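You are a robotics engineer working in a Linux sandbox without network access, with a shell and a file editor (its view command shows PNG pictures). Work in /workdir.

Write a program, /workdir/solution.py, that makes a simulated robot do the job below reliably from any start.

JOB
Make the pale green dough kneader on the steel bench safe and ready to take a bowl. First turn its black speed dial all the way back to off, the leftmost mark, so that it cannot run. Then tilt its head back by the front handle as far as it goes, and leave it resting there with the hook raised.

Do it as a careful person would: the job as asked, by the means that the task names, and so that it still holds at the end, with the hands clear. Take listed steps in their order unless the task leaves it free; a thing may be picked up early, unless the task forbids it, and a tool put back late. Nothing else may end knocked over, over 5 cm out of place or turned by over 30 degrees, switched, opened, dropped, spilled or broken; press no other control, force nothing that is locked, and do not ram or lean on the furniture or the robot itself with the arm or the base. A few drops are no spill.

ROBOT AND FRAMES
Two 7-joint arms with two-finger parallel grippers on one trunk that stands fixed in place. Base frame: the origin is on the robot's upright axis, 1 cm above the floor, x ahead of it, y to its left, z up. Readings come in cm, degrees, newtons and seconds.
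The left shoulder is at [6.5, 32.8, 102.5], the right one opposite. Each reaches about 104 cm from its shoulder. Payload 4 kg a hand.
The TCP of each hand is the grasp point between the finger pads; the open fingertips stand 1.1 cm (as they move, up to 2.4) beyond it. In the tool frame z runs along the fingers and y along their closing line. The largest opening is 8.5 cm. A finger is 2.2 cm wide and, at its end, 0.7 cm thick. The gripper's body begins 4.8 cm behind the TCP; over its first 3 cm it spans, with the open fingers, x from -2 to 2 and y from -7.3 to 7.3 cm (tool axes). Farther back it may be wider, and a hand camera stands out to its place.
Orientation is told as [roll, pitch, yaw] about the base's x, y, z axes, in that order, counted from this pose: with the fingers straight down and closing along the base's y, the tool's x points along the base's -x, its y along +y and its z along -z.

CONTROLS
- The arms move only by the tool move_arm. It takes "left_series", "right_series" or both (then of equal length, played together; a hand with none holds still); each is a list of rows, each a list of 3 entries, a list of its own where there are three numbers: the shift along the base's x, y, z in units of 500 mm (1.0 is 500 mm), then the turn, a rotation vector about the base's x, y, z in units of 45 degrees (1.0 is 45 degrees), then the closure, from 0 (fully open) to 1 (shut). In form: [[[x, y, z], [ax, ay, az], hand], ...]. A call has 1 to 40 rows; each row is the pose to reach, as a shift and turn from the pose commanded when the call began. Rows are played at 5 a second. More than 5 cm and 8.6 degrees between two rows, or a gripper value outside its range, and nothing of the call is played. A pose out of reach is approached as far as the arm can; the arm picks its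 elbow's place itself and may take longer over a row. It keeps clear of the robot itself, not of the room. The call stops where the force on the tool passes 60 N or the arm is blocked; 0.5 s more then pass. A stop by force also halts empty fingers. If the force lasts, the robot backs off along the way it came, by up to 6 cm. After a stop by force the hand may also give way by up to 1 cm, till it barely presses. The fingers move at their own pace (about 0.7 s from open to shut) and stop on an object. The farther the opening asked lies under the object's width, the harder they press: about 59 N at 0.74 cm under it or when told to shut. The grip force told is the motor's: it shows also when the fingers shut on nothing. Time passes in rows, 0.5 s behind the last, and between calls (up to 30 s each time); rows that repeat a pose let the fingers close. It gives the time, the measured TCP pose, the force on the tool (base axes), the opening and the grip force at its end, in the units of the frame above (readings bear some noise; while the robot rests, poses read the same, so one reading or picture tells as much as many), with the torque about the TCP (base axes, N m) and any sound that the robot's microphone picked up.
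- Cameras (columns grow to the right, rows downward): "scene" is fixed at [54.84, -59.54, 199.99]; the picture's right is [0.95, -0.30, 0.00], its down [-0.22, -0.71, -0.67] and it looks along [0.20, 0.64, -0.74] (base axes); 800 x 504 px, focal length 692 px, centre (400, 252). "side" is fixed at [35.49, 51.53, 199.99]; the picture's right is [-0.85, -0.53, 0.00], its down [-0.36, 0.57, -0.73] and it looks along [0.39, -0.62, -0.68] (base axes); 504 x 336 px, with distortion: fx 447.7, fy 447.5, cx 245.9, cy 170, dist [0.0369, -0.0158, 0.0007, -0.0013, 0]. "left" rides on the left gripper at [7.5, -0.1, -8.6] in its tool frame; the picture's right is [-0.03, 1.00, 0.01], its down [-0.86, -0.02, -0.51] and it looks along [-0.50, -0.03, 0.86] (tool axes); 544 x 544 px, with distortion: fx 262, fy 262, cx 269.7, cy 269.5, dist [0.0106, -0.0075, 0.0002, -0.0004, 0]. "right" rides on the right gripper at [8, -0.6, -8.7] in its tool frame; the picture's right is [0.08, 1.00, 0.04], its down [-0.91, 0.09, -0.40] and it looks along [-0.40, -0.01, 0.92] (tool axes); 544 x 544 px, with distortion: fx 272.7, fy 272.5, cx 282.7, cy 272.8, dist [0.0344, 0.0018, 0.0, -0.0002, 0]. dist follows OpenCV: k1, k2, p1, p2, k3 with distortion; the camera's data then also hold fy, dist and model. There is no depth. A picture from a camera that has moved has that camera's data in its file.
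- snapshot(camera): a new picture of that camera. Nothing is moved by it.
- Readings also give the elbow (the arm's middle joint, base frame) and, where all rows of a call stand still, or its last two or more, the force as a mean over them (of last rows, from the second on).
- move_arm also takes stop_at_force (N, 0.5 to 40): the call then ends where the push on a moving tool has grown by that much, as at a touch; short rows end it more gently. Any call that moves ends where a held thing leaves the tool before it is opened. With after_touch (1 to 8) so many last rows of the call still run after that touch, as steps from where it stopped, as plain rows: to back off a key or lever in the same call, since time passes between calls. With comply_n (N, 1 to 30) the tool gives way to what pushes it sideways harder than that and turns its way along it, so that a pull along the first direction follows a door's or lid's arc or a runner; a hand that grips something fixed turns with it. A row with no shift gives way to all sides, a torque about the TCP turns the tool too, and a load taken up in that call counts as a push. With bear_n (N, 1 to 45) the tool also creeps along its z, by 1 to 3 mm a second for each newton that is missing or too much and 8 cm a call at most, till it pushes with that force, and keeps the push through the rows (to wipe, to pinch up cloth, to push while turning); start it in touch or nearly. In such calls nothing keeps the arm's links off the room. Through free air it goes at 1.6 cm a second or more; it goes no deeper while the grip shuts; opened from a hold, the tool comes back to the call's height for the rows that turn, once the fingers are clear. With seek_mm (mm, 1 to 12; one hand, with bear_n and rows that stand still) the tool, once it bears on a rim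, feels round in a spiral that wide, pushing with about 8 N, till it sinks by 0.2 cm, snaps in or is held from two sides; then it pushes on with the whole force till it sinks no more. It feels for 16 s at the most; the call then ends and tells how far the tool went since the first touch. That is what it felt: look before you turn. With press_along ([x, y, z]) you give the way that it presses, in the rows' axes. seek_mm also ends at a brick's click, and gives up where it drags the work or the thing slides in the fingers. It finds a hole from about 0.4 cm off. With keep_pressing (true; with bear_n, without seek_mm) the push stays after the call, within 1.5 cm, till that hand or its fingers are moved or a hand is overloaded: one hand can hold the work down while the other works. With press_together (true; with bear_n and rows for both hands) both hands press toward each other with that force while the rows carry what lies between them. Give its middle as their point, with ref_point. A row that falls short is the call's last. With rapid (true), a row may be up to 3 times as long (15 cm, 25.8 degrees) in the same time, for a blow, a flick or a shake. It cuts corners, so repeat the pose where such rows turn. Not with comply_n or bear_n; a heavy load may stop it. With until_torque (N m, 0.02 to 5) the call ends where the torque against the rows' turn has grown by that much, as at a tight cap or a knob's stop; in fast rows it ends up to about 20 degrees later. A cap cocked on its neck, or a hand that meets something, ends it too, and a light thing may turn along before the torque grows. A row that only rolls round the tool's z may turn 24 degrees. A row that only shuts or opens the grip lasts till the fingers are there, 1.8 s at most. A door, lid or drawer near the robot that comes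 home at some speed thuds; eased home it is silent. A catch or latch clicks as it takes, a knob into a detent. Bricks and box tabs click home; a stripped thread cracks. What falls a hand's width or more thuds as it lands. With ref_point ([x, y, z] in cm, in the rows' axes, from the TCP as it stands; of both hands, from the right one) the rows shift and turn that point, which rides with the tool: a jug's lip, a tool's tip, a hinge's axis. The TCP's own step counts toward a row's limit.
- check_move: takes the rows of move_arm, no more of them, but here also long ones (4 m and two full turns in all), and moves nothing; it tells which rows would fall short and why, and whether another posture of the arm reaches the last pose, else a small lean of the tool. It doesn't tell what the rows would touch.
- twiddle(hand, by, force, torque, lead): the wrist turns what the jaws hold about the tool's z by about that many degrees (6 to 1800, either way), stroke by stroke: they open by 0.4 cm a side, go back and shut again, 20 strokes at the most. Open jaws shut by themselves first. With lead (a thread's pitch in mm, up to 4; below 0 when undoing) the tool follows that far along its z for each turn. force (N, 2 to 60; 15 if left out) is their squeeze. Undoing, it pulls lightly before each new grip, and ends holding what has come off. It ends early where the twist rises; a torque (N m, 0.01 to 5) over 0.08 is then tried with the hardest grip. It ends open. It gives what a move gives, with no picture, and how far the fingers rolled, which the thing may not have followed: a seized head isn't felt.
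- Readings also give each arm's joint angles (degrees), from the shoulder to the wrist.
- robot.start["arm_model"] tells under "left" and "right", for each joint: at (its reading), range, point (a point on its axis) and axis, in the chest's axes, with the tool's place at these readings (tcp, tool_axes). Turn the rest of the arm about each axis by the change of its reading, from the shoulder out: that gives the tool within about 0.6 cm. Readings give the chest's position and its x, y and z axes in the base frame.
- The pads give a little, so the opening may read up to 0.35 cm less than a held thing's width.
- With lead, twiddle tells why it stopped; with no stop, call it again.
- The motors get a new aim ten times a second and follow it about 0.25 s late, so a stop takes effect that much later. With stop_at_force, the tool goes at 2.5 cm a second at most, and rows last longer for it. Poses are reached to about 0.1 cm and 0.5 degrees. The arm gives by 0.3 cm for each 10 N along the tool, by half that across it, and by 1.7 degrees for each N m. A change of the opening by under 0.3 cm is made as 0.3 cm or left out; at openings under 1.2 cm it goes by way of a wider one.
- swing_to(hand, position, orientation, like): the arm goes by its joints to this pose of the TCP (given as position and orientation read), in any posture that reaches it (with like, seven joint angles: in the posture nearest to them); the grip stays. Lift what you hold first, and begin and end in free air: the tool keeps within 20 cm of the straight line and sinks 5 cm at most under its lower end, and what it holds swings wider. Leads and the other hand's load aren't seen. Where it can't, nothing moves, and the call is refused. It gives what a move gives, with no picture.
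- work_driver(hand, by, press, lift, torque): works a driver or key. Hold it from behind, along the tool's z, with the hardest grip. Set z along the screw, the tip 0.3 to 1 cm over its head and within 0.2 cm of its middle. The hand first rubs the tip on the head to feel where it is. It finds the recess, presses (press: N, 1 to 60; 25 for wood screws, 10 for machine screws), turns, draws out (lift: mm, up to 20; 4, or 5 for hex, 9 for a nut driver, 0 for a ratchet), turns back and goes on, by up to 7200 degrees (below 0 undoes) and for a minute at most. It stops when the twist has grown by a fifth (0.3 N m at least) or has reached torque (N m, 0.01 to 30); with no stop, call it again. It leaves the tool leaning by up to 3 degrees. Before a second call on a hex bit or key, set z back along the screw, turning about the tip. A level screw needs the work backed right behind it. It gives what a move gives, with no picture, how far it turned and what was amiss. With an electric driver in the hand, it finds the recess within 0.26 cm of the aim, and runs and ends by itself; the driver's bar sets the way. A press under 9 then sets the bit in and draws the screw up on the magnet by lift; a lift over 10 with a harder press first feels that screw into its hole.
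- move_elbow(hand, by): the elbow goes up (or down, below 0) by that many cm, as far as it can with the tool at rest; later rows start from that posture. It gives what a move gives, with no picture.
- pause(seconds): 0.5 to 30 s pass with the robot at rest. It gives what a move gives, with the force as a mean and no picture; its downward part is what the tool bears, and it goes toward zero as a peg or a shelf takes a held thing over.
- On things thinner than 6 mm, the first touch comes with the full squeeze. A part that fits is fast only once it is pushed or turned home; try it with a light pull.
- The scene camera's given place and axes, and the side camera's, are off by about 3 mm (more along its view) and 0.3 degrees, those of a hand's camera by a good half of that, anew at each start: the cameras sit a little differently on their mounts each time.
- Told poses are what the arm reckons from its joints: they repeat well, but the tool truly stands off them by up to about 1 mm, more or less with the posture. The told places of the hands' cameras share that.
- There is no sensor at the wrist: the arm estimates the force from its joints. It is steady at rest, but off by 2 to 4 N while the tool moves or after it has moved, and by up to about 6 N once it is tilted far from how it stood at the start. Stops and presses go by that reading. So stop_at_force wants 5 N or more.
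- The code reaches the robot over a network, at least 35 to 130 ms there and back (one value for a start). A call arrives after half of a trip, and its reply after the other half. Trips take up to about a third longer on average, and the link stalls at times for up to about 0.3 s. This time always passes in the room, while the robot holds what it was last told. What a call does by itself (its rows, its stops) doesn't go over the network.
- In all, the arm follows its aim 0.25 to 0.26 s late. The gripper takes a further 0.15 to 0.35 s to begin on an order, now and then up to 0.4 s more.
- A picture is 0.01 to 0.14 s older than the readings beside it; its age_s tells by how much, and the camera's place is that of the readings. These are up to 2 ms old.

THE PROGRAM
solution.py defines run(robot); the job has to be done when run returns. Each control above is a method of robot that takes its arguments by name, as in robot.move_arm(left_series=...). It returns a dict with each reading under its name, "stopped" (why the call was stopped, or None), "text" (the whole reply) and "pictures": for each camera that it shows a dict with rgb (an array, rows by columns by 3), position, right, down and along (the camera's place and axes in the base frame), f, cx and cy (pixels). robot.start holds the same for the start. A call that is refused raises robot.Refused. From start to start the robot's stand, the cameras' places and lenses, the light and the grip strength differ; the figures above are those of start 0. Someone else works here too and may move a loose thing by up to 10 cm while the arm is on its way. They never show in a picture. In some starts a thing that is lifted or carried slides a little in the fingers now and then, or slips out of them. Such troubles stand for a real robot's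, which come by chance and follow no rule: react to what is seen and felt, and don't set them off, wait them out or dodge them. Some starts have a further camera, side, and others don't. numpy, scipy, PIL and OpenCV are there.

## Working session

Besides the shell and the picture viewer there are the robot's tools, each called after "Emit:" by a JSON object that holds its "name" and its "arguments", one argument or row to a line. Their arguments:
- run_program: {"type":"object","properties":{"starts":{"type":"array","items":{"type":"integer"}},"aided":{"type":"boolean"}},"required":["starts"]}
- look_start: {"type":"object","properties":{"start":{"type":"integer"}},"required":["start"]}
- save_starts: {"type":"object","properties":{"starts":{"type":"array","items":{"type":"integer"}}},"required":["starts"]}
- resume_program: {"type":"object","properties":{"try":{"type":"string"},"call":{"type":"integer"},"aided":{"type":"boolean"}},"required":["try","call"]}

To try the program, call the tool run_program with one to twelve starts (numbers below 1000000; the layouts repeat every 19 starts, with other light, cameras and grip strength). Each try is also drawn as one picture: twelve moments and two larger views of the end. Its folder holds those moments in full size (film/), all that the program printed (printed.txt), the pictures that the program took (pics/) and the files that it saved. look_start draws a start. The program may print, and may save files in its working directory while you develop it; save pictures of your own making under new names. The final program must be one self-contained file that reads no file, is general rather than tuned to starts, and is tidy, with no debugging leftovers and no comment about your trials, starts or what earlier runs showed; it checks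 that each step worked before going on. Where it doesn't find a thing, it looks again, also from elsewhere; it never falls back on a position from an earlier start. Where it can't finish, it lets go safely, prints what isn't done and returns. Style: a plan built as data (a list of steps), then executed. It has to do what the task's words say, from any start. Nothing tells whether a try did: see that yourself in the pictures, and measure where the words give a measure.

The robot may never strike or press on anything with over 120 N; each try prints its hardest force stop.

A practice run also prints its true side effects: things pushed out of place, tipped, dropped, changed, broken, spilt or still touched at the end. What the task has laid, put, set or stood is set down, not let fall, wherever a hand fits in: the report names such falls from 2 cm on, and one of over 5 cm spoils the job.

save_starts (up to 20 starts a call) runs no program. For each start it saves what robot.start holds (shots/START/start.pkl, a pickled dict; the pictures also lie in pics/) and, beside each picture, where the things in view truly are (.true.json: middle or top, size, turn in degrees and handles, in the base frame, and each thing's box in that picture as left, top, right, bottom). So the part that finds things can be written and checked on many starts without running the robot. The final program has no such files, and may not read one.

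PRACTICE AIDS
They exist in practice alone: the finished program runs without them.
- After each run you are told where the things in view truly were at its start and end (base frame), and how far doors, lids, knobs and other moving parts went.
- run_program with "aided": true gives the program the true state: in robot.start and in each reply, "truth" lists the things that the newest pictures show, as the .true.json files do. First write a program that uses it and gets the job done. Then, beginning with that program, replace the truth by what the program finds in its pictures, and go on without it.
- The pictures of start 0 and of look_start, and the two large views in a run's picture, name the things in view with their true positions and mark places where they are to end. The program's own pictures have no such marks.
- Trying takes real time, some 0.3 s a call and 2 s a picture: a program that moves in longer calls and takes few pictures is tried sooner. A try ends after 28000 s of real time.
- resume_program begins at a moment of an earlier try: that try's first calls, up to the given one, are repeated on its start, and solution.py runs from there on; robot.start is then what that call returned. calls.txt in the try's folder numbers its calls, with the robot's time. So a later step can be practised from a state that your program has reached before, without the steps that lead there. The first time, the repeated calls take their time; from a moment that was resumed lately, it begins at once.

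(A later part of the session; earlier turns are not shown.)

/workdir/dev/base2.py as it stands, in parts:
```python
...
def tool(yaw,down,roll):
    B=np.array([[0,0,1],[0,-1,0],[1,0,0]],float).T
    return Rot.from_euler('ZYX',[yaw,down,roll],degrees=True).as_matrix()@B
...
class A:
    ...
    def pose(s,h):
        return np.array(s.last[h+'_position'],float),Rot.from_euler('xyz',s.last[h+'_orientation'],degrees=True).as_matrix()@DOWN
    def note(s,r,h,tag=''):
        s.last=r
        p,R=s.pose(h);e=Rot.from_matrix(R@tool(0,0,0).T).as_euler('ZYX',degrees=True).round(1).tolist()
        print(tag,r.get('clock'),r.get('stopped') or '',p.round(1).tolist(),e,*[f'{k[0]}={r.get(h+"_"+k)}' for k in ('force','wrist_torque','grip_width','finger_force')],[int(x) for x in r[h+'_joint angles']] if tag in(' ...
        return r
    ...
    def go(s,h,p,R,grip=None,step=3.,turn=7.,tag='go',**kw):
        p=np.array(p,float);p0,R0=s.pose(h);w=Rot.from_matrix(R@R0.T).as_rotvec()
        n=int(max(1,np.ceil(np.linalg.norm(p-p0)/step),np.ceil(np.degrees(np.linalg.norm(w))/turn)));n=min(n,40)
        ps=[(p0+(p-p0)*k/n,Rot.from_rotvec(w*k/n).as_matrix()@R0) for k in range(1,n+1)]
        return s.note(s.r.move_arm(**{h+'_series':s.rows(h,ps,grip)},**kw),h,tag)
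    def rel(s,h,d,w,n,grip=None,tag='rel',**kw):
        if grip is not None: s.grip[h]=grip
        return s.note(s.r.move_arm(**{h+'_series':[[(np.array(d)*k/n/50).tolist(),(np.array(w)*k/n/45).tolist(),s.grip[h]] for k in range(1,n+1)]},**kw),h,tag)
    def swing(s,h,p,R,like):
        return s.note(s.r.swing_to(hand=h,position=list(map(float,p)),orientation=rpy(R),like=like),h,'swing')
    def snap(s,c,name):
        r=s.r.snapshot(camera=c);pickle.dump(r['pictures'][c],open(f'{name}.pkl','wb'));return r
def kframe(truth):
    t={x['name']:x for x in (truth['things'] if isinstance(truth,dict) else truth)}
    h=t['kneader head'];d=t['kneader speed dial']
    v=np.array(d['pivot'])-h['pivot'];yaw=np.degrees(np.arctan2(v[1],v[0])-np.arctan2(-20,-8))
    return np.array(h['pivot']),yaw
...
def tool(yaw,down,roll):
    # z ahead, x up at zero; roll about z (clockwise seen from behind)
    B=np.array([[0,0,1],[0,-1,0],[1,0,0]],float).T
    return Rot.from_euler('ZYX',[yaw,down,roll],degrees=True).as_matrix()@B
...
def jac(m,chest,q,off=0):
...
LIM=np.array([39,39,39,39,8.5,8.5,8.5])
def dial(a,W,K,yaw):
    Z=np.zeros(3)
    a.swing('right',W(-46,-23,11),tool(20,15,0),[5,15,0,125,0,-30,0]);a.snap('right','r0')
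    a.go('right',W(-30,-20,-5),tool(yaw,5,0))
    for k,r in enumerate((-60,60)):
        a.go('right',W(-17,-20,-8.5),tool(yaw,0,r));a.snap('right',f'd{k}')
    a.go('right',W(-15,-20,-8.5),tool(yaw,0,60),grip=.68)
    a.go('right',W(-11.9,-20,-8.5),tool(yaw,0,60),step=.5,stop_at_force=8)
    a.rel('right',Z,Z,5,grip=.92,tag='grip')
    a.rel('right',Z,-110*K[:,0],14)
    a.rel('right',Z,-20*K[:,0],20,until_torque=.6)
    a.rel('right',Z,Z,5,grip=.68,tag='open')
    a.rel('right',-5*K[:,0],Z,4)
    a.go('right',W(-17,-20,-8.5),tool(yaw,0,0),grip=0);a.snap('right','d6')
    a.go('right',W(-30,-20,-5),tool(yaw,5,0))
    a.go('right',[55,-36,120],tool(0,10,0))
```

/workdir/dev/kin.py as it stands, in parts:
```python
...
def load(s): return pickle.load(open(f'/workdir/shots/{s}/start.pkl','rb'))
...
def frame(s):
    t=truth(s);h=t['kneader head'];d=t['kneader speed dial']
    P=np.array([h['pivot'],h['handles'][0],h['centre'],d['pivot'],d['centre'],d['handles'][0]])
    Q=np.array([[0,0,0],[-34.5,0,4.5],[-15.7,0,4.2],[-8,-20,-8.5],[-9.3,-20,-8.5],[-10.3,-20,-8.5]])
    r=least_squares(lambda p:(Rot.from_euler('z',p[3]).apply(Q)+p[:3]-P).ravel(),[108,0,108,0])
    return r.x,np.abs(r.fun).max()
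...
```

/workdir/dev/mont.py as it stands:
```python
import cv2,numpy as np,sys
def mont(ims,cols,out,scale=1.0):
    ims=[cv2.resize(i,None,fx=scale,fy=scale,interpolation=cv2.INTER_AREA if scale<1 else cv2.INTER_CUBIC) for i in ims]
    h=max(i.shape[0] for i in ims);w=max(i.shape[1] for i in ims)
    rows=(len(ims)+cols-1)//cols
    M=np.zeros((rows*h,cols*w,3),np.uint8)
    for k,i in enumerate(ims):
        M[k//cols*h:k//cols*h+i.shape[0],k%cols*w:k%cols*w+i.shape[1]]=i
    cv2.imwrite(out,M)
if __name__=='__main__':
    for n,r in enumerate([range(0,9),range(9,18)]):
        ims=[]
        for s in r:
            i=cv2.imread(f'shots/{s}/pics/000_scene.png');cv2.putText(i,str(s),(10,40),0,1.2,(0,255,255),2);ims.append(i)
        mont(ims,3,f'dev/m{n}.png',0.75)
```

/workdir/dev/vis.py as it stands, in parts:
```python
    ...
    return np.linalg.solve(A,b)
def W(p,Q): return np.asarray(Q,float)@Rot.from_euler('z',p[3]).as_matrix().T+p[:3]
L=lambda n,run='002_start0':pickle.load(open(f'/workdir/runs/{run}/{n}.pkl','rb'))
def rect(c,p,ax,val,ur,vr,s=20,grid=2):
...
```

View /workdir/runs/005_start16/film.png

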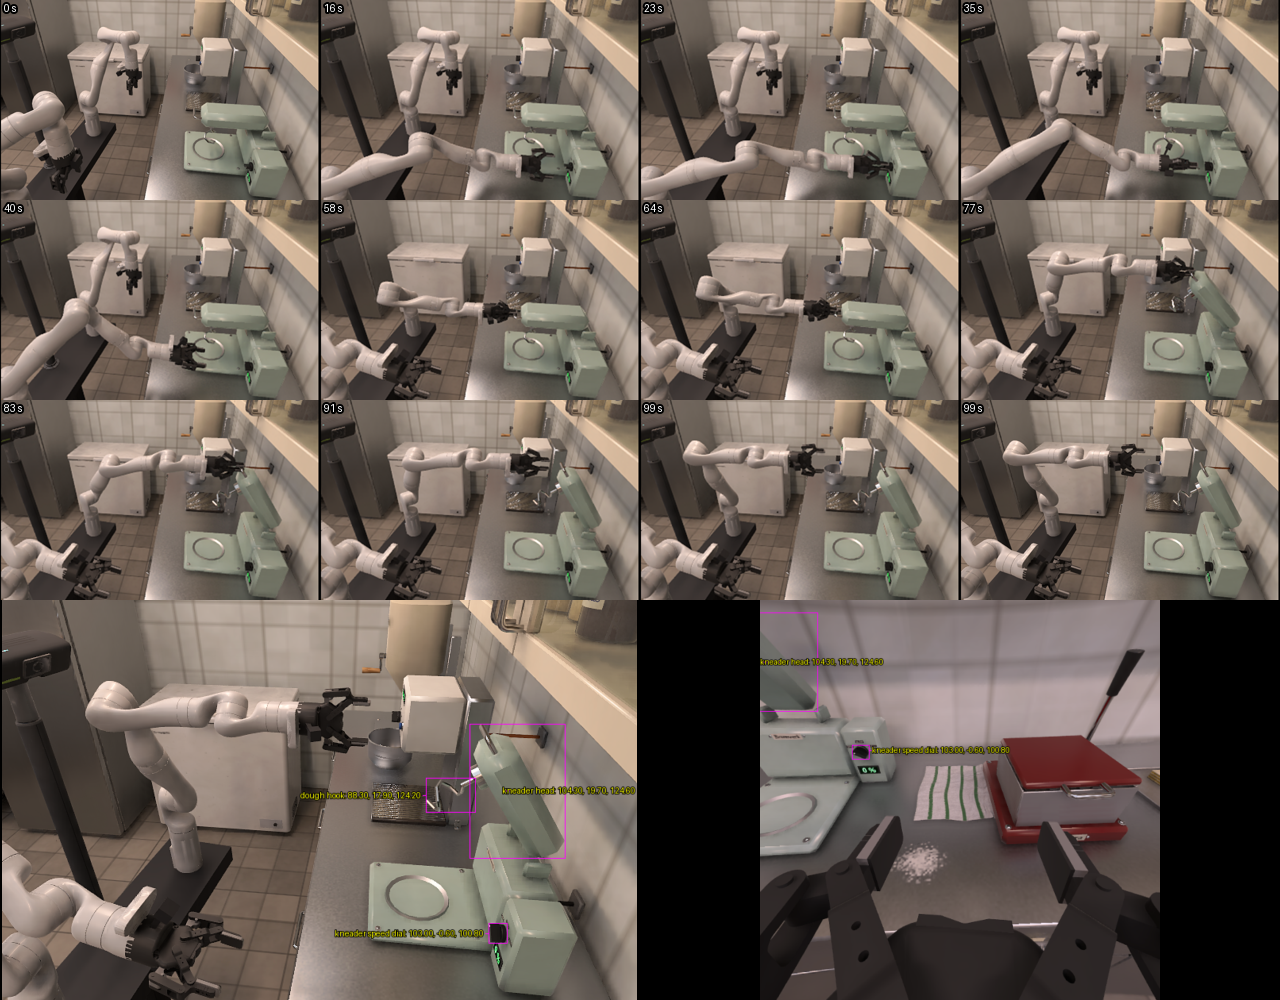

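```bash
cd /workdir; cat >> dev/kin.py <<'E'
def fullj(m,chest,q):
    R=np.eye(3);t=np.zeros(3);pts=[];axs=[]
    rs=Rot.from_rotvec(np.array(m['axis'])*np.radians(np.array(q)-m['at'])[:,None]).as_matrix()
    for p,a,r in zip(np.array(m['point']),np.array(m['axis']),rs):
        pts.append(R@p+t+chest);axs.append(R@a)
        t=t+R@(p-r@p);R=R@r
    tcp=R@m['tcp']+t+chest;pts=np.array(pts);axs=np.array(axs)
    return tcp,R@np.array(m['tool_axes']).T,np.c_[np.cross(axs,tcp-pts)/100,axs].T
def follow(m,c,q,p,R,n=20,w=np.ones(7)):
    q=np.array(q,float);p0,R0,_=fullj(m,c,q);wv=Rot.from_matrix(R@R0.T).as_rotvec()
    for k in list(range(1,n+1))+[n,n]:
        a,b,J=fullj(m,c,q)
        e=np.r_[(p0+(p-p0)*k/n-a)/100,Rot.from_matrix(Rot.from_rotvec(wv*k/n).as_matrix()@R0@b.T).as_rotvec()]
        J=J*w
        q=q+np.degrees(w*(J.T@np.linalg.solve(J@J.T+1e-6*np.eye(6),e)))
    return q
E
cat > dev/t6.py <<'E'
from vis import *
s=load(3);c=np.array(s['chest position'])
for h,a,b in (('left',[96,59,87,119,-5,-28,35],[75,62,78,95,-3,-23,33]),('left',[72,47,78,105,-3,-23,47],[62,38,71,85,6,-8,49]),('left',[62,38,71,85,6,-8,49],[28,43,37,36,8,19,58]),
 ('right',[-28,7,-34,113,44,-19,-34],[20,43,2,100,-27,-52,14]),('right',[27,63,27,73,-25,-39,55],[3,63,-21,72,-20,-51,-27]),('left',[83.3,46,96.8,71.6,-46,52.5,-2.6],[-10.6,9.8,-24.3,119.3,14,-23.1,-7.3]),('right',[20,43,3,101,-27,-51,13],[2,-9,10,135,17,-27,-12])):
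    m=s['arm_model'][h];p,R,_=fullj(m,c,b);print(follow(m,c,a,p,R).round(),b)
p=frame(0)[0]
ims=[rect(L('l3'),p,2,4.5,(1,8,-8),(0,-27,-38),30,1),rect(L('l2'),p,0,-34.5,(1,8,-8),(2,10,-1),30,1),rect(L('h0','003_start3'),frame(3)[0],2,4.5,(1,8,-8),(0,-27,-38),30,1)]
mont(ims,3,'a.png')
E
cd dev; python3 t6.py
```

```text
[ 75.  62.  78.  95.  -3. -23.  33.] [75, 62, 78, 95, -3, -23, 33]
[62. 38. 71. 85.  6. -8. 49.] [62, 38, 71, 85, 6, -8, 49]
[28. 43. 37. 36.  7. 19. 58.] [28, 43, 37, 36, 8, 19, 58]
[ 14.  43.  -7. 100. -27. -54.  20.] [20, 43, 2, 100, -27, -52, 14]
[  3.  63. -21.  72. -20. -51. -27.] [3, 63, -21, 72, -20, -51, -27]
[  2.   9. -10. 120.  19. -24. -14.] [-10.6, 9.8, -24.3, 119.3, 14, -23.1, -7.3]
[  1.  -9.   9. 135.  17. -27. -12.] [2, -9, 10, 135, 17, -27, -12]
```

View /workdir/dev/a.png

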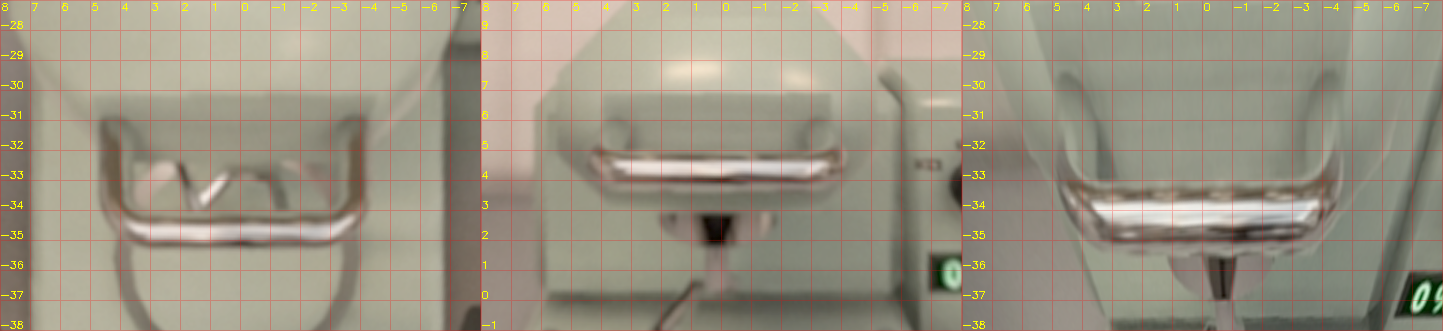

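```bash
cd /workdir; cat > dev/plan.py <<'E'
from vis import *
import time,sys
LIM=np.array([39,39,39,39,9,9,9.])
MASS=np.array([0,1.16,1.16,.93,.68,.68,2.05]);SHARE=np.array([.5,.48,.56,.36,.6,.27,.25])
class Chain:
    def __init__(s,m,chest):
        s.at=np.array(m['at']);s.pt=np.array(m['point'])+chest;s.ax=np.array(m['axis']);s.ax/=np.linalg.norm(s.ax,axis=1)[:,None]
        s.tcp=np.array(m['tcp'])+chest;s.R=np.array(m['tool_axes']).T;s.rng=np.array(m['range'])
    def fk(s,q):
        n=len(q);R=np.tile(np.eye(3),(n,1,1));P=[np.tile(s.pt[0],(n,1))];A=[]
        for j,link in enumerate(np.diff(np.vstack([s.pt,s.tcp]),axis=0)):
            A.append(R@s.ax[j]);R=R@Rot.from_rotvec(np.outer(np.radians(q[:,j]-s.at[j]),s.ax[j])).as_matrix();P.append(P[-1]+R@link)
        return np.stack(P,1),np.stack(A,1),R@s.R
    def step(s,q,p,R,n=2,cap=25):
        for _ in range(n):
            P,A,T=s.fk(q);J=np.concatenate([np.cross(A,P[:,7:]-P[:,:7])/100,A],2)
            e=np.c_[(p-P[:,7])/100,np.cross(T,R,axis=1).sum(2)/2]
            dq=np.degrees(J@np.linalg.solve(J.transpose(0,2,1)@J+1e-5*np.eye(6),e[...,None]))[...,0]
            q=q+dq/np.maximum(1,np.abs(dq).max(1,keepdims=True)/cap)
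        return q,np.linalg.norm(e,axis=1)*100
    def cap(s,q,at,d):
        P,A,T=s.fk(q);com=P[:,:7]+SHARE[:,None]*np.diff(P,axis=1)
        mom=np.cumsum((MASS[:,None]*com)[:,::-1],1)[:,::-1]-np.cumsum(MASS[::-1])[::-1,None]*P[:,:7]
        g=(A*np.cross(mom,[0,0,.0981])).sum(2);a=(A*np.cross(at-P[:,:7],d)).sum(2)/100
        return (LIM-np.sign(a)*g)/np.maximum(np.abs(a),.02),P
def H(p,t,y=0): return W(p,Rot.from_euler('y',t,degrees=True).apply([-34.5,y,4.5]))
def grips(p,yaw,down,side):
    a=np.radians(yaw)+p[3];d=np.radians(down);z=np.c_[np.cos(a)*np.cos(d),np.sin(a)*np.cos(d),-np.sin(d)]
    y=np.cross([-np.sin(p[3]),np.cos(p[3]),0],z)*side;y/=np.linalg.norm(y,axis=1)[:,None]
    return np.stack([np.cross(y,z),y,z],2)
if __name__=='__main__':
  for st,h in ((3,'left'),(10,'right'),(18,'left'),(16,'left')):
    s=load(st);ch=Chain(s['arm_model'][h],np.array(s['chest position']));p=frame(st)[0];sg=1 if h=='left' else -1
    rng=np.random.default_rng(0);n=6000
    for t in (0,10,20,30,40,55):
        yaw=rng.uniform(-45,45,n);down=rng.uniform(max(-45,t-70),30,n);R=grips(p,yaw,down,1)
        q3=rng.uniform(-120,120,n);q=np.c_[sg*22+q3*.6,30+abs(q3)*.5,q3,0*q3+80,rng.uniform(-90,90,n),rng.uniform(-40,40,n),-90-q3]
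        at=H(p,t,sg*1.2);q,e=ch.step(q,at-1.2*R[:,:,2],R,25)
        d=H(p,t+.1)-H(p,t);k,P=ch.cap(q,at,d/np.linalg.norm(d));sc=np.where((e<.05)&(P[:,3,2]>100),k.min(1),0)
        for nm,mask in (('in',sg*q[:,2]>0),('out',sg*q[:,2]<0)):
            i=np.argmax(sc*mask);print(st,h,t,nm,sc[i].round(1),k[i].argmin()+1,'yaw',yaw[i].round(),'down',down[i].round(),q[i,:6].round(),P[i,3].round())
E
cd dev; time python3 plan.py
```

```text
3 left 0 in 38.0 2 yaw 4.0 down 4.0 [ 78.  68.  88.  91.  30. -12.] [ 15.  -5. 118.]
3 left 0 out 37.6 2 yaw 2.0 down -1.0 [  78.   73. -268.   94.   15.  -18.] [ 16.  -6. 114.]
3 left 10 in 37.8 2 yaw 2.0 down 2.0 [  76.   63.   89.   87. -143.   12.] [ 16.  -3. 121.]
3 left 10 out 36.4 2 yaw -5.0 down -4.0 [  74.   64. -272.   93.   12.  -27.] [ 18.  -3. 120.]
3 left 20 in 36.3 2 yaw -3.0 down -2.0 [ 71.  60.  91.  83.  36. -19.] [ 19.  -1. 123.]
3 left 20 out 36.2 2 yaw -40.0 down 1.0 [-23.  57. -79.  75. -40.  -6.] [ 38.  48. 126.]
3 left 30 in 34.4 2 yaw -4.0 down 0.0 [ 64.  52.  81.  69.  68. -12.] [ 22.   4. 128.]
3 left 30 out 37.1 2 yaw -35.0 down -5.0 [-18.  58. -81.  69. -26. -11.] [ 39.  45. 125.]
3 left 40 in 36.9 2 yaw -37.0 down -11.0 [-13.  66. 270.  53. -62.  -4.] [ 43.  43. 120.]
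3 left 40 out 38.7 2 yaw -30.0 down -7.0 [-10.  56. -75.  56. 138.  11.] [ 40.  40. 126.]
3 left 55 in 48.2 2 yaw -10.0 down -12.0 [ 14.  60. 109. -23. -47.  25.] [ 42.  26. 123.]
3 left 55 out 57.9 2 yaw -22.0 down -13.0 [  7.  61. -68.  24. 108.   8.] [ 42.  30. 123.]
10 right 0 in 34.2 2 yaw 44.0 down -1.0 [-28.  70. -81.  94.   6. -23.] [ 40. -52. 118.]
10 right 0 out 38.8 2 yaw 2.0 down 4.0 [ 77.  66.  86.  94.  20. -15.] [ 16.   5. 119.]
10 right 10 in 36.2 2 yaw 42.0 down 4.0 [-26.  60. -81.  87. -22. -17.] [ 38. -50. 124.]
10 right 10 out 38.7 2 yaw 2.0 down 3.0 [ 76.  60.  86.  88.  30. -11.] [ 16.   2. 123.]
10 right 20 in 37.8 2 yaw 43.0 down -1.0 [-25.  60. -81.  79. -14. -11.] [ 38. -49. 124.]
10 right 20 out 37.2 2 yaw 5.0 down -1.0 [ 71.  56.  84.  83.  25. -13.] [ 18.   0. 125.]
10 right 30 in 39.1 2 yaw 39.0 down -5.0 [-20.  59. -82.  71. -22. -12.] [ 39. -46. 124.]
10 right 30 out 35.0 2 yaw 10.0 down -3.0 [ 64.  57.  89.  76.  40. -22.] [ 22.  -1. 125.]
10 right 40 in 41.6 2 yaw 34.0 down -10.0 [-14.  59. -79.  60. -12. -13.] [ 41. -43. 124.]
10 right 40 out 33.9 2 yaw 8.0 down -6.0 [ 57.  55.  80.  61.  50. -10.] [ 26.  -5. 126.]
10 right 55 in 66.5 2 yaw 28.0 down -14.0 [  1.  61. -69.  31. -35.  -4.] [ 43. -33. 123.]
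10 right 55 out 50.0 2 yaw 26.0 down -10.0 [ 15.  51.   0.  30.  80. -10.] [ 38. -25. 129.]
18 left 0 in 43.6 3 yaw 4.0 down 4.0 [ 80.  67.  90.  94.  31. -13.] [ 14.  -5. 119.]
18 left 0 out 41.1 3 yaw 2.0 down -1.0 [  80.   75. -264.   97.   24.  -20.] [ 14.  -7. 113.]
18 left 10 in 43.7 2 yaw 2.0 down 2.0 [  78.   61.   90.   90. -143.   13.] [ 15.  -3. 122.]
18 left 10 out 41.6 2 yaw -5.0 down -4.0 [  76.   64. -269.   97.   15.  -29.] [ 16.  -4. 120.]
18 left 20 in 41.9 2 yaw -2.0 down 2.0 [  72.   48.   79.   83. -144.   10.] [ 17.   3. 130.]
18 left 20 out 42.7 2 yaw -40.0 down 1.0 [-25.  54. -80.  79. -33.  -7.] [ 36.  48. 127.]
18 left 30 in 39.7 2 yaw 1.0 down -5.0 [68. 52. 80. 73.  9. -6.] [ 20.   2. 128.]
18 left 30 out 44.4 2 yaw -35.0 down -5.0 [-20.  56. -81.  72. -25. -12.] [ 38.  46. 127.]
18 left 40 in 44.4 2 yaw -25.0 down -17.0 [-11.  57. 102. -66.  -6.  28.] [ 41.  41. 125.]
18 left 40 out 47.9 2 yaw -33.0 down -7.0 [-13.  53. -73.  58. 146.   6.] [ 38.  42. 128.]
18 left 55 in 73.5 2 yaw -10.0 down -12.0 [ 10.  56. 112. -31. -45.  28.] [ 41.  28. 125.]
18 left 55 out 94.8 6 yaw -24.0 down -14.0 [  2.  59. -68.  32. 137.   5.] [ 42.  33. 125.]
16 left 0 in 62.1 2 yaw 1.0 down 15.0 [ 72.  45.  78. 102.  36.  -9.] [ 16.   5. 132.]
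16 left 0 out 55.8 2 yaw -41.0 down 17.0 [-45.  51. -80.  97. 117.  11.] [ 28.  56. 130.]
16 left 10 in 57.8 2 yaw 17.0 down 6.0 [  72.   49.   73.   88. -122.  -20.] [ 17.   3. 129.]
16 left 10 out 58.5 4 yaw -39.0 down 13.0 [-45.  50. -84.  93. 107.  14.] [ 28.  56. 130.]
16 left 20 in 64.8 2 yaw 6.0 down 3.0 [  71.   49.   85.   90. -143.    2.] [ 17.   3. 129.]
16 left 20 out 65.4 2 yaw -42.0 down 2.0 [-44.  59. -92.  89. 129.  11.] [ 31.  59. 125.]
16 left 30 in 60.9 2 yaw 1.0 down 1.0 [  64.   42.   78.   83. -148.    5.] [ 20.   8. 133.]
16 left 30 out 67.0 2 yaw -38.0 down 1.0 [-39.  60. -98.  80. -67. -19.] [ 33.  57. 124.]
16 left 40 in 60.7 2 yaw -0.0 down -2.0 [  56.   46.   80.   72. -113.    8.] [ 24.   8. 131.]
16 left 40 out 77.9 2 yaw -37.0 down -8.0 [-34.  63. -97.  70. 123.  12.] [ 36.  55. 122.]
16 left 55 in 110.8 2 yaw -27.0 down -11.0 [   7.   39.   11.   53. -127.   25.] [ 33.  30. 135.]
16 left 55 out 109.3 5 yaw -2.0 down -14.0 [  -6.   54.  -69.   51. -209.   45.] [ 39.  38. 128.]
real	0m9.312s
user	0m9.116s
sys	0m0.266s
```

```bash
cd /workdir; cat > dev/plan2.py <<'E'
from plan import *
KN=[0,18,36,56]
def plan(ch,p,sg,n=250,it=14,verbose=False):
    rng=np.random.default_rng(0)
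    mean=np.array([0,20, 0,3,0,0,0,-4,10,-10.]);sd=np.array([12,25]+[8,5]*4,float);cov=np.diag(sd**2)
    TH=np.arange(0,57,4.);Wt=np.array([np.interp(TH,KN,e) for e in np.eye(4)]).T
    best=None
    for k in range(it):
        X=rng.multivariate_normal(mean,cov,n)
        if best is not None:X[0]=best[1]
        q=np.array([77,62,86,95,0,-20,30.])+np.outer(X[:,0],[.3,1,.8,0,0,0,-1])+np.outer(X[:,1],[0,0,0,0,1,0,-1])
        caps=[];pen=0;qs=[]
        for t,w in zip(TH,Wt):
            yaw=X[:,2::2]@w;down=X[:,3::2]@w;R=grips(p,-sg*yaw,down,1*sg);at=H(p,t,sg*1.2)
            q1,e=ch.step(q,at-1.3*R[:,:,2],R,8 if t==0 else 3)
            d=H(p,t+.1)-H(p,t);c,P=ch.cap(q1,at,d/np.linalg.norm(d));caps.append(c.min(1)*(1+t/150))
            pen=pen+20*np.maximum(e-.1,0)+np.maximum(t-down-68,0)+np.maximum(abs(yaw)-28,0)+np.maximum(22-q1[:,3],0)+np.maximum(13-P[:,3,0],0)+np.maximum(np.abs(q1)-ch.rng[:,1]+15,0).sum(1)
            if t:pen=pen+np.maximum(np.abs(q1-q).max(1)-16,0)
            q=q1;qs.append(q)
        caps=np.minimum(np.array(caps),60)
        sc=(np.maximum(caps,1)**-12.).mean(0)**(-1/12)-pen-.03*np.abs(np.diff(X[:,2::2])).sum(1)-.03*np.abs(np.diff(X[:,3::2])).sum(1)-.02*np.abs(X[:,2])
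        o=np.argsort(-sc);best=(sc[o[0]],X[o[0]].copy(),np.array(qs)[:,o[0]],caps[:,o[0]],pen[o[0]])
        E=X[o[:n//8]];cov=.3*cov+.7*((E-mean).T@(E-mean))/len(E);mean=E.mean(0)
    return best
if __name__=='__main__':
  for st in range(19):
   for h in ('left','right'):
    s=load(st);ch=Chain(s['arm_model'][h],np.array(s['chest position']));p=frame(st)[0];sg=1 if h=='left' else -1
    if sg*H(p,0)[1]<-3:continue
    t=time.time();b=plan(ch,p,sg);print(st,h,round(time.time()-t,1),b[0].round(1),b[4].round(1),b[1][2:].round(),b[2][0].round(),b[2][-1].round(),b[3][::4].round())
E
cd dev; time python3 plan2.py
```

```text
0 left 0.7 53.5 0.1 [ 9.  8.  8.  3.  7. -4.  7. -6.] [ 81.  58.  85. 104.  27. -27.   7.] [36. 47. 32. 38. 52. 10. 17.] [48. 55. 56. 60.]
0 right 0.7 49.9 0.1 [11.  8.  9.  2.  8. -4.  8. -8.] [ 81.  59.  85. 103.  27. -29.   6.] [37. 48. 34. 37. 53.  9. 14.] [45. 51. 53. 58.]
1 left 0.7 59.7 0.0 [ 1. 13.  1.  8.  1.  5.  1.  4.] [ 78.  48.  81. 102.  29. -10.  14.] [25. 45. 22. 25. 25. 33. 52.] [60. 60. 60. 60.]
2 left 0.7 44.9 0.0 [ -0.   5.   3.   2.   8.  -5.  15. -10.] [ 81.  66.  90.  94.  39. -14. -14.] [ 35.  55.  63.  29.  80. -12. -40.] [42. 45. 46. 52.]
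2 right 0.7 47.1 0.0 [ 2.  4.  6.  1.  7. -7.  7. -8.] [ 81.  65.  88.  95.  23. -13.   2.] [30. 52. 23. 23. 44. 18. 32.] [44. 47. 48. 51.]
3 left 0.7 40.6 0.0 [ -1.   5.   0.   1.   7.  -5.  17. -11.] [ 77.  68.  90.  93.  33. -18. -10.] [ 30.  58.  65.  23.  72. -15. -37.] [38. 41. 42. 46.]
3 right 0.7 38.3 0.0 [  4.   4.   8.   2.  12.  -5.  21. -10.] [ 79.  69.  90.  91.  35. -13. -14.] [ 30.  58.  65.  24.  76. -14. -40.] [37. 39. 39. 43.]
4 left 0.7 58.6 0.2 [12. 15. 13.  5. 13. -6. 12. -7.] [ 77.  39.  77. 111.  32. -25.  21.] [ 42.  41.  58.  59.  49. -13.   7.] [59. 60. 60. 60.]
5 left 0.7 59.7 0.0 [7. 9. 6. 5. 6. 5. 6. 5.] [ 79.  49.  82. 108.  21. -22.  22.] [23. 41. 12. 31. 28. 28. 56.] [60. 60. 60. 60.]
6 left 0.7 59.7 0.0 [ 0. 12.  0.  4.  1.  4.  1.  3.] [ 79.  48.  80. 102.  25. -12.  18.] [28. 46. 21. 24. 25. 31. 52.] [60. 60. 60. 60.]
7 left 0.7 49.5 0.0 [-1.  6. -0.  2.  1. -7.  1. -7.] [ 79.  64.  88.  98.  26. -18.   1.] [31. 52. 26. 25. 45. 18. 28.] [45. 50. 51. 55.]
8 right 0.7 59.4 0.0 [11. 10. 11.  5. 11.  2. 11. -1.] [ 79.  49.  81. 107.  21. -24.  21.] [27. 39. 17. 44. 43. 14. 37.] [59. 60. 60. 60.]
9 left 0.7 59.4 0.0 [-2. 10. -2.  4. -2.  3. -2.  2.] [ 75.  52.  81. 103.  22. -16.  19.] [25. 48. 21. 23. 26. 30. 51.] [57. 60. 60. 60.]
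10 left 0.7 37.4 0.0 [  1.   3.   4.  -1.   8.  -4.  19. -11.] [ 78.  72.  92.  92.  32. -17. -14.] [ 31.  59.  67.  22.  72. -15. -39.] [36. 38. 39. 41.]
10 right 0.7 41.6 0.0 [ 1.  4.  4.  3. 10. -4. 17. -9.] [ 78.  71.  91.  93.  34. -15. -14.] [ 33.  56.  65.  29.  79. -14. -41.] [39. 42. 43. 47.]
11 left 0.7 57.9 0.0 [ 2. 11.  3.  3.  4. -4.  4. -4.] [ 79.  53.  83.  98.  41. -12.  -3.] [29. 46. 20. 30. 48. 21. 31.] [54. 59. 60. 60.]
12 left 0.7 59.8 0.0 [ 1. 11.  1.  6.  1.  4.  1.  4.] [ 75.  49.  82. 105.  25. -16.  18.] [23. 44. 19. 27. 27. 30. 52.] [60. 60. 60. 60.]
13 left 0.7 44.3 0.0 [ -3.   5.  -2.   1.   5.  -6.  14. -11.] [ 81.  65.  90.  94.  36. -17. -11.] [ 35.  56.  64.  27.  76. -14. -38.] [41. 45. 46. 52.]
13 right 0.7 49.8 0.0 [ 7.  7.  9.  2. 11. -6. 11. -7.] [ 81.  61.  86.  96.  30. -13.  -1.] [31. 48. 25. 32. 52. 14. 23.] [47. 50. 50. 55.]
14 left 0.7 53.4 0.0 [ 2.  7.  2.  4.  2. -5.  2. -6.] [ 81.  61.  88. 102.  29. -24.   2.] [33. 49. 23. 30. 49. 17. 26.] [48. 54. 55. 60.]
14 right 0.7 47.9 0.0 [13.  3. 12.  3. 12. -5. 12. -9.] [ 81.  67.  90. 102.  21. -29.   4.] [37. 49. 39. 37. 56.  6.  8.] [44. 49. 50. 55.]
15 left 0.7 56.5 0.0 [ 2. 11.  3.  3.  4. -5.  4. -5.] [ 79.  55.  83.  98.  39. -11.  -3.] [30. 47. 24. 33. 50. 18. 26.] [52. 58. 58. 60.]
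16 left 0.7 59.8 0.0 [ 1. 11.  1.  9.  1.  5.  1.  4.] [ 73.  49.  82. 106.  24. -18.  19.] [21. 43. 17. 31. 29. 28. 52.] [60. 60. 60. 60.]
17 right 0.7 55.5 0.0 [10.  9. 10.  3. 10. -5. 10. -6.] [ 80.  56.  85. 101.  31. -19.   4.] [33. 45. 29. 37. 51. 13. 21.] [51. 57. 57. 60.]
18 left 0.7 47.4 0.0 [ -1.   6.   1.   2.   6.  -5.  14. -10.] [ 80.  63.  89.  95.  39. -16. -11.] [ 34.  54.  61.  30.  81. -13. -39.] [44. 48. 49. 56.]
18 right 0.7 43.0 0.0 [  4.   0.   8.  -1.   9.  -8.   9. -11.] [ 81.  67.  87.  94.   7. -14.  16.] [34. 55. 44. 23. 27. 13. 31.] [40. 43. 43. 47.]
real	0m18.513s
user	0m18.392s
sys	0m0.122s
```

```bash
cd /workdir; python3 - <<'E'
a=open('dev/plan.py').read();b=open('dev/plan2.py').read()
s=open('dev/base2.py').read().replace('def dial(a,W,K,yaw):','def dial(a,W,K,yaw):\n    a.swing("left",W(-50,22,12),tool(-25,15,0),[5,15,0,125,0,-30,0]);a.snap("left","l0")')
s+="def W(p,Q): return np.asarray(Q,float)@Rot.from_euler('z',p[3]).as_matrix().T+p[:3]\n"+a[a.index('LIM='):a.index('if __name__')]+b[b.index('KN='):b.index('if __name__')]
s=s.replace('        print(tag,','        log(tag,')+'''
def log(*a):
    with open('log.txt','a') as f:print(*a,file=f)
'''
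open('dev/base3.py','w').write(s)
E
cat dev/base3.py > solution.py; cat >> solution.py <<'E'
def run(robot):
    a=A(robot);Z=np.zeros(3)
    o,yaw=kframe(robot.start['truth']);K=Rot.from_euler('z',yaw,degrees=True).as_matrix();p=np.r_[o,np.radians(yaw)]
    dial(a,lambda *v:W(p,v),K,yaw)
    c=np.array(robot.start['chest position'])
    chs={h:Chain(robot.start['arm_model'][h],c) for h in('left','right')}
    pl={h:plan(chs[h],p,sg) for h,sg in(('left',1),('right',-1))}
    h=max(pl,key=lambda h:pl[h][0]);sg=1 if h=='left' else -1;_,X,Q,caps,_=pl[h];ch=chs[h];m=robot.start['arm_model'][h]
    log(h,X.round(),Q[::3].round(),caps.round())
    if h=='right':a.go('left',[55,36,120],tool(-20,10,0))
    def G(t):
        R=grips(p,-sg*np.interp([t],KN,X[2::2]),np.interp([t],KN,X[3::2]),sg)[0]
        return H(p,t,sg*1.2)-1.3*R[:,2],R
    g,R=G(0);z=R[:,2];q=Q[:1]
    for d in range(1,9):q,_=ch.step(q,(g-d*z)[None],R[None])
    far=g-18*z+[0,0,6];q2,_=ch.step(q+[-20,-25,-30,0,0,0,30],far[None],R[None],10)
    log(q.round(),q2.round())
    a.swing(h,far,R,q2[0].tolist());a.snap(h,'h0')
    a.swing(h,g-8*z,R,q[0].tolist());a.snap(h,'h1')
    a.go(h,g-5*z,R,grip=.55)
    a.go(h,g,R,step=.5,stop_at_force=8)
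    F0=np.array(robot.pause(seconds=1)[h+'_mean force'])
    r=a.rel(h,Z,Z,5,grip=1,tag='grip');out=[];print(h,'grip',r[h+'_finger_force'],'cap',caps[0].round())
    T=[0,2,3,4,5,6,7,8,10,12,15,20,25,30,35,40,45,50,52,54,55,56,57,58,59,60];prev=0
    for t0,t1 in zip(T,T[1:]):
        r=a.rel(h,G(t1)[0]-G(t0)[0],Rot.from_matrix(G(t1)[1]@G(t0)[1].T).as_rotvec(degrees=True),4,tag=f'lift{t1}')
        J,gr=jac(m,c,r[h+'_joint angles'],1.3);pp,RR=a.pose(h);v=K.T@(pp+1.3*RR[:,2]-o);th=np.arctan2(v[2],-v[0]);F=K.T@(np.array(r[h+'_force'])-F0);Ft=F@[np.sin(th),0,np.cos(th)];ang=np.degrees(th)-7.43
        log('     %d th %.1f r %.2f y %.2f Ft %.1f Fr %.1f Fy %.1f'%(t1,ang,np.hypot(v[0],v[2]),v[1],Ft,F@[-np.cos(th),0,np.sin(th)],F[1]),(gr-J@(K@F)).round(1),np.round(r[h+'_joint angles']))
        out.append('%.1f:%.0f'%(ang,-Ft))
        if r['stopped'] or (t1>55 and ang-prev<.4):break
        prev=ang
    print(*out[2:-3:2],'|',*out[-3:],r['stopped'])
    a.snap(h,'h3');a.snap('scene','s1')
    if r['stopped'] and t1<50:return
    a.rel(h,Z,Z,5,grip=.65,tag='top');z=a.pose(h)[1][:,2]
    a.rel(h,-8*z,Z,8);a.snap(h,'h4')
    a.rel(h,-18*z,Z,8,grip=0);a.snap(h,'h5')
    a.snap('scene','s3')
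E
```

```text
(no output)
```

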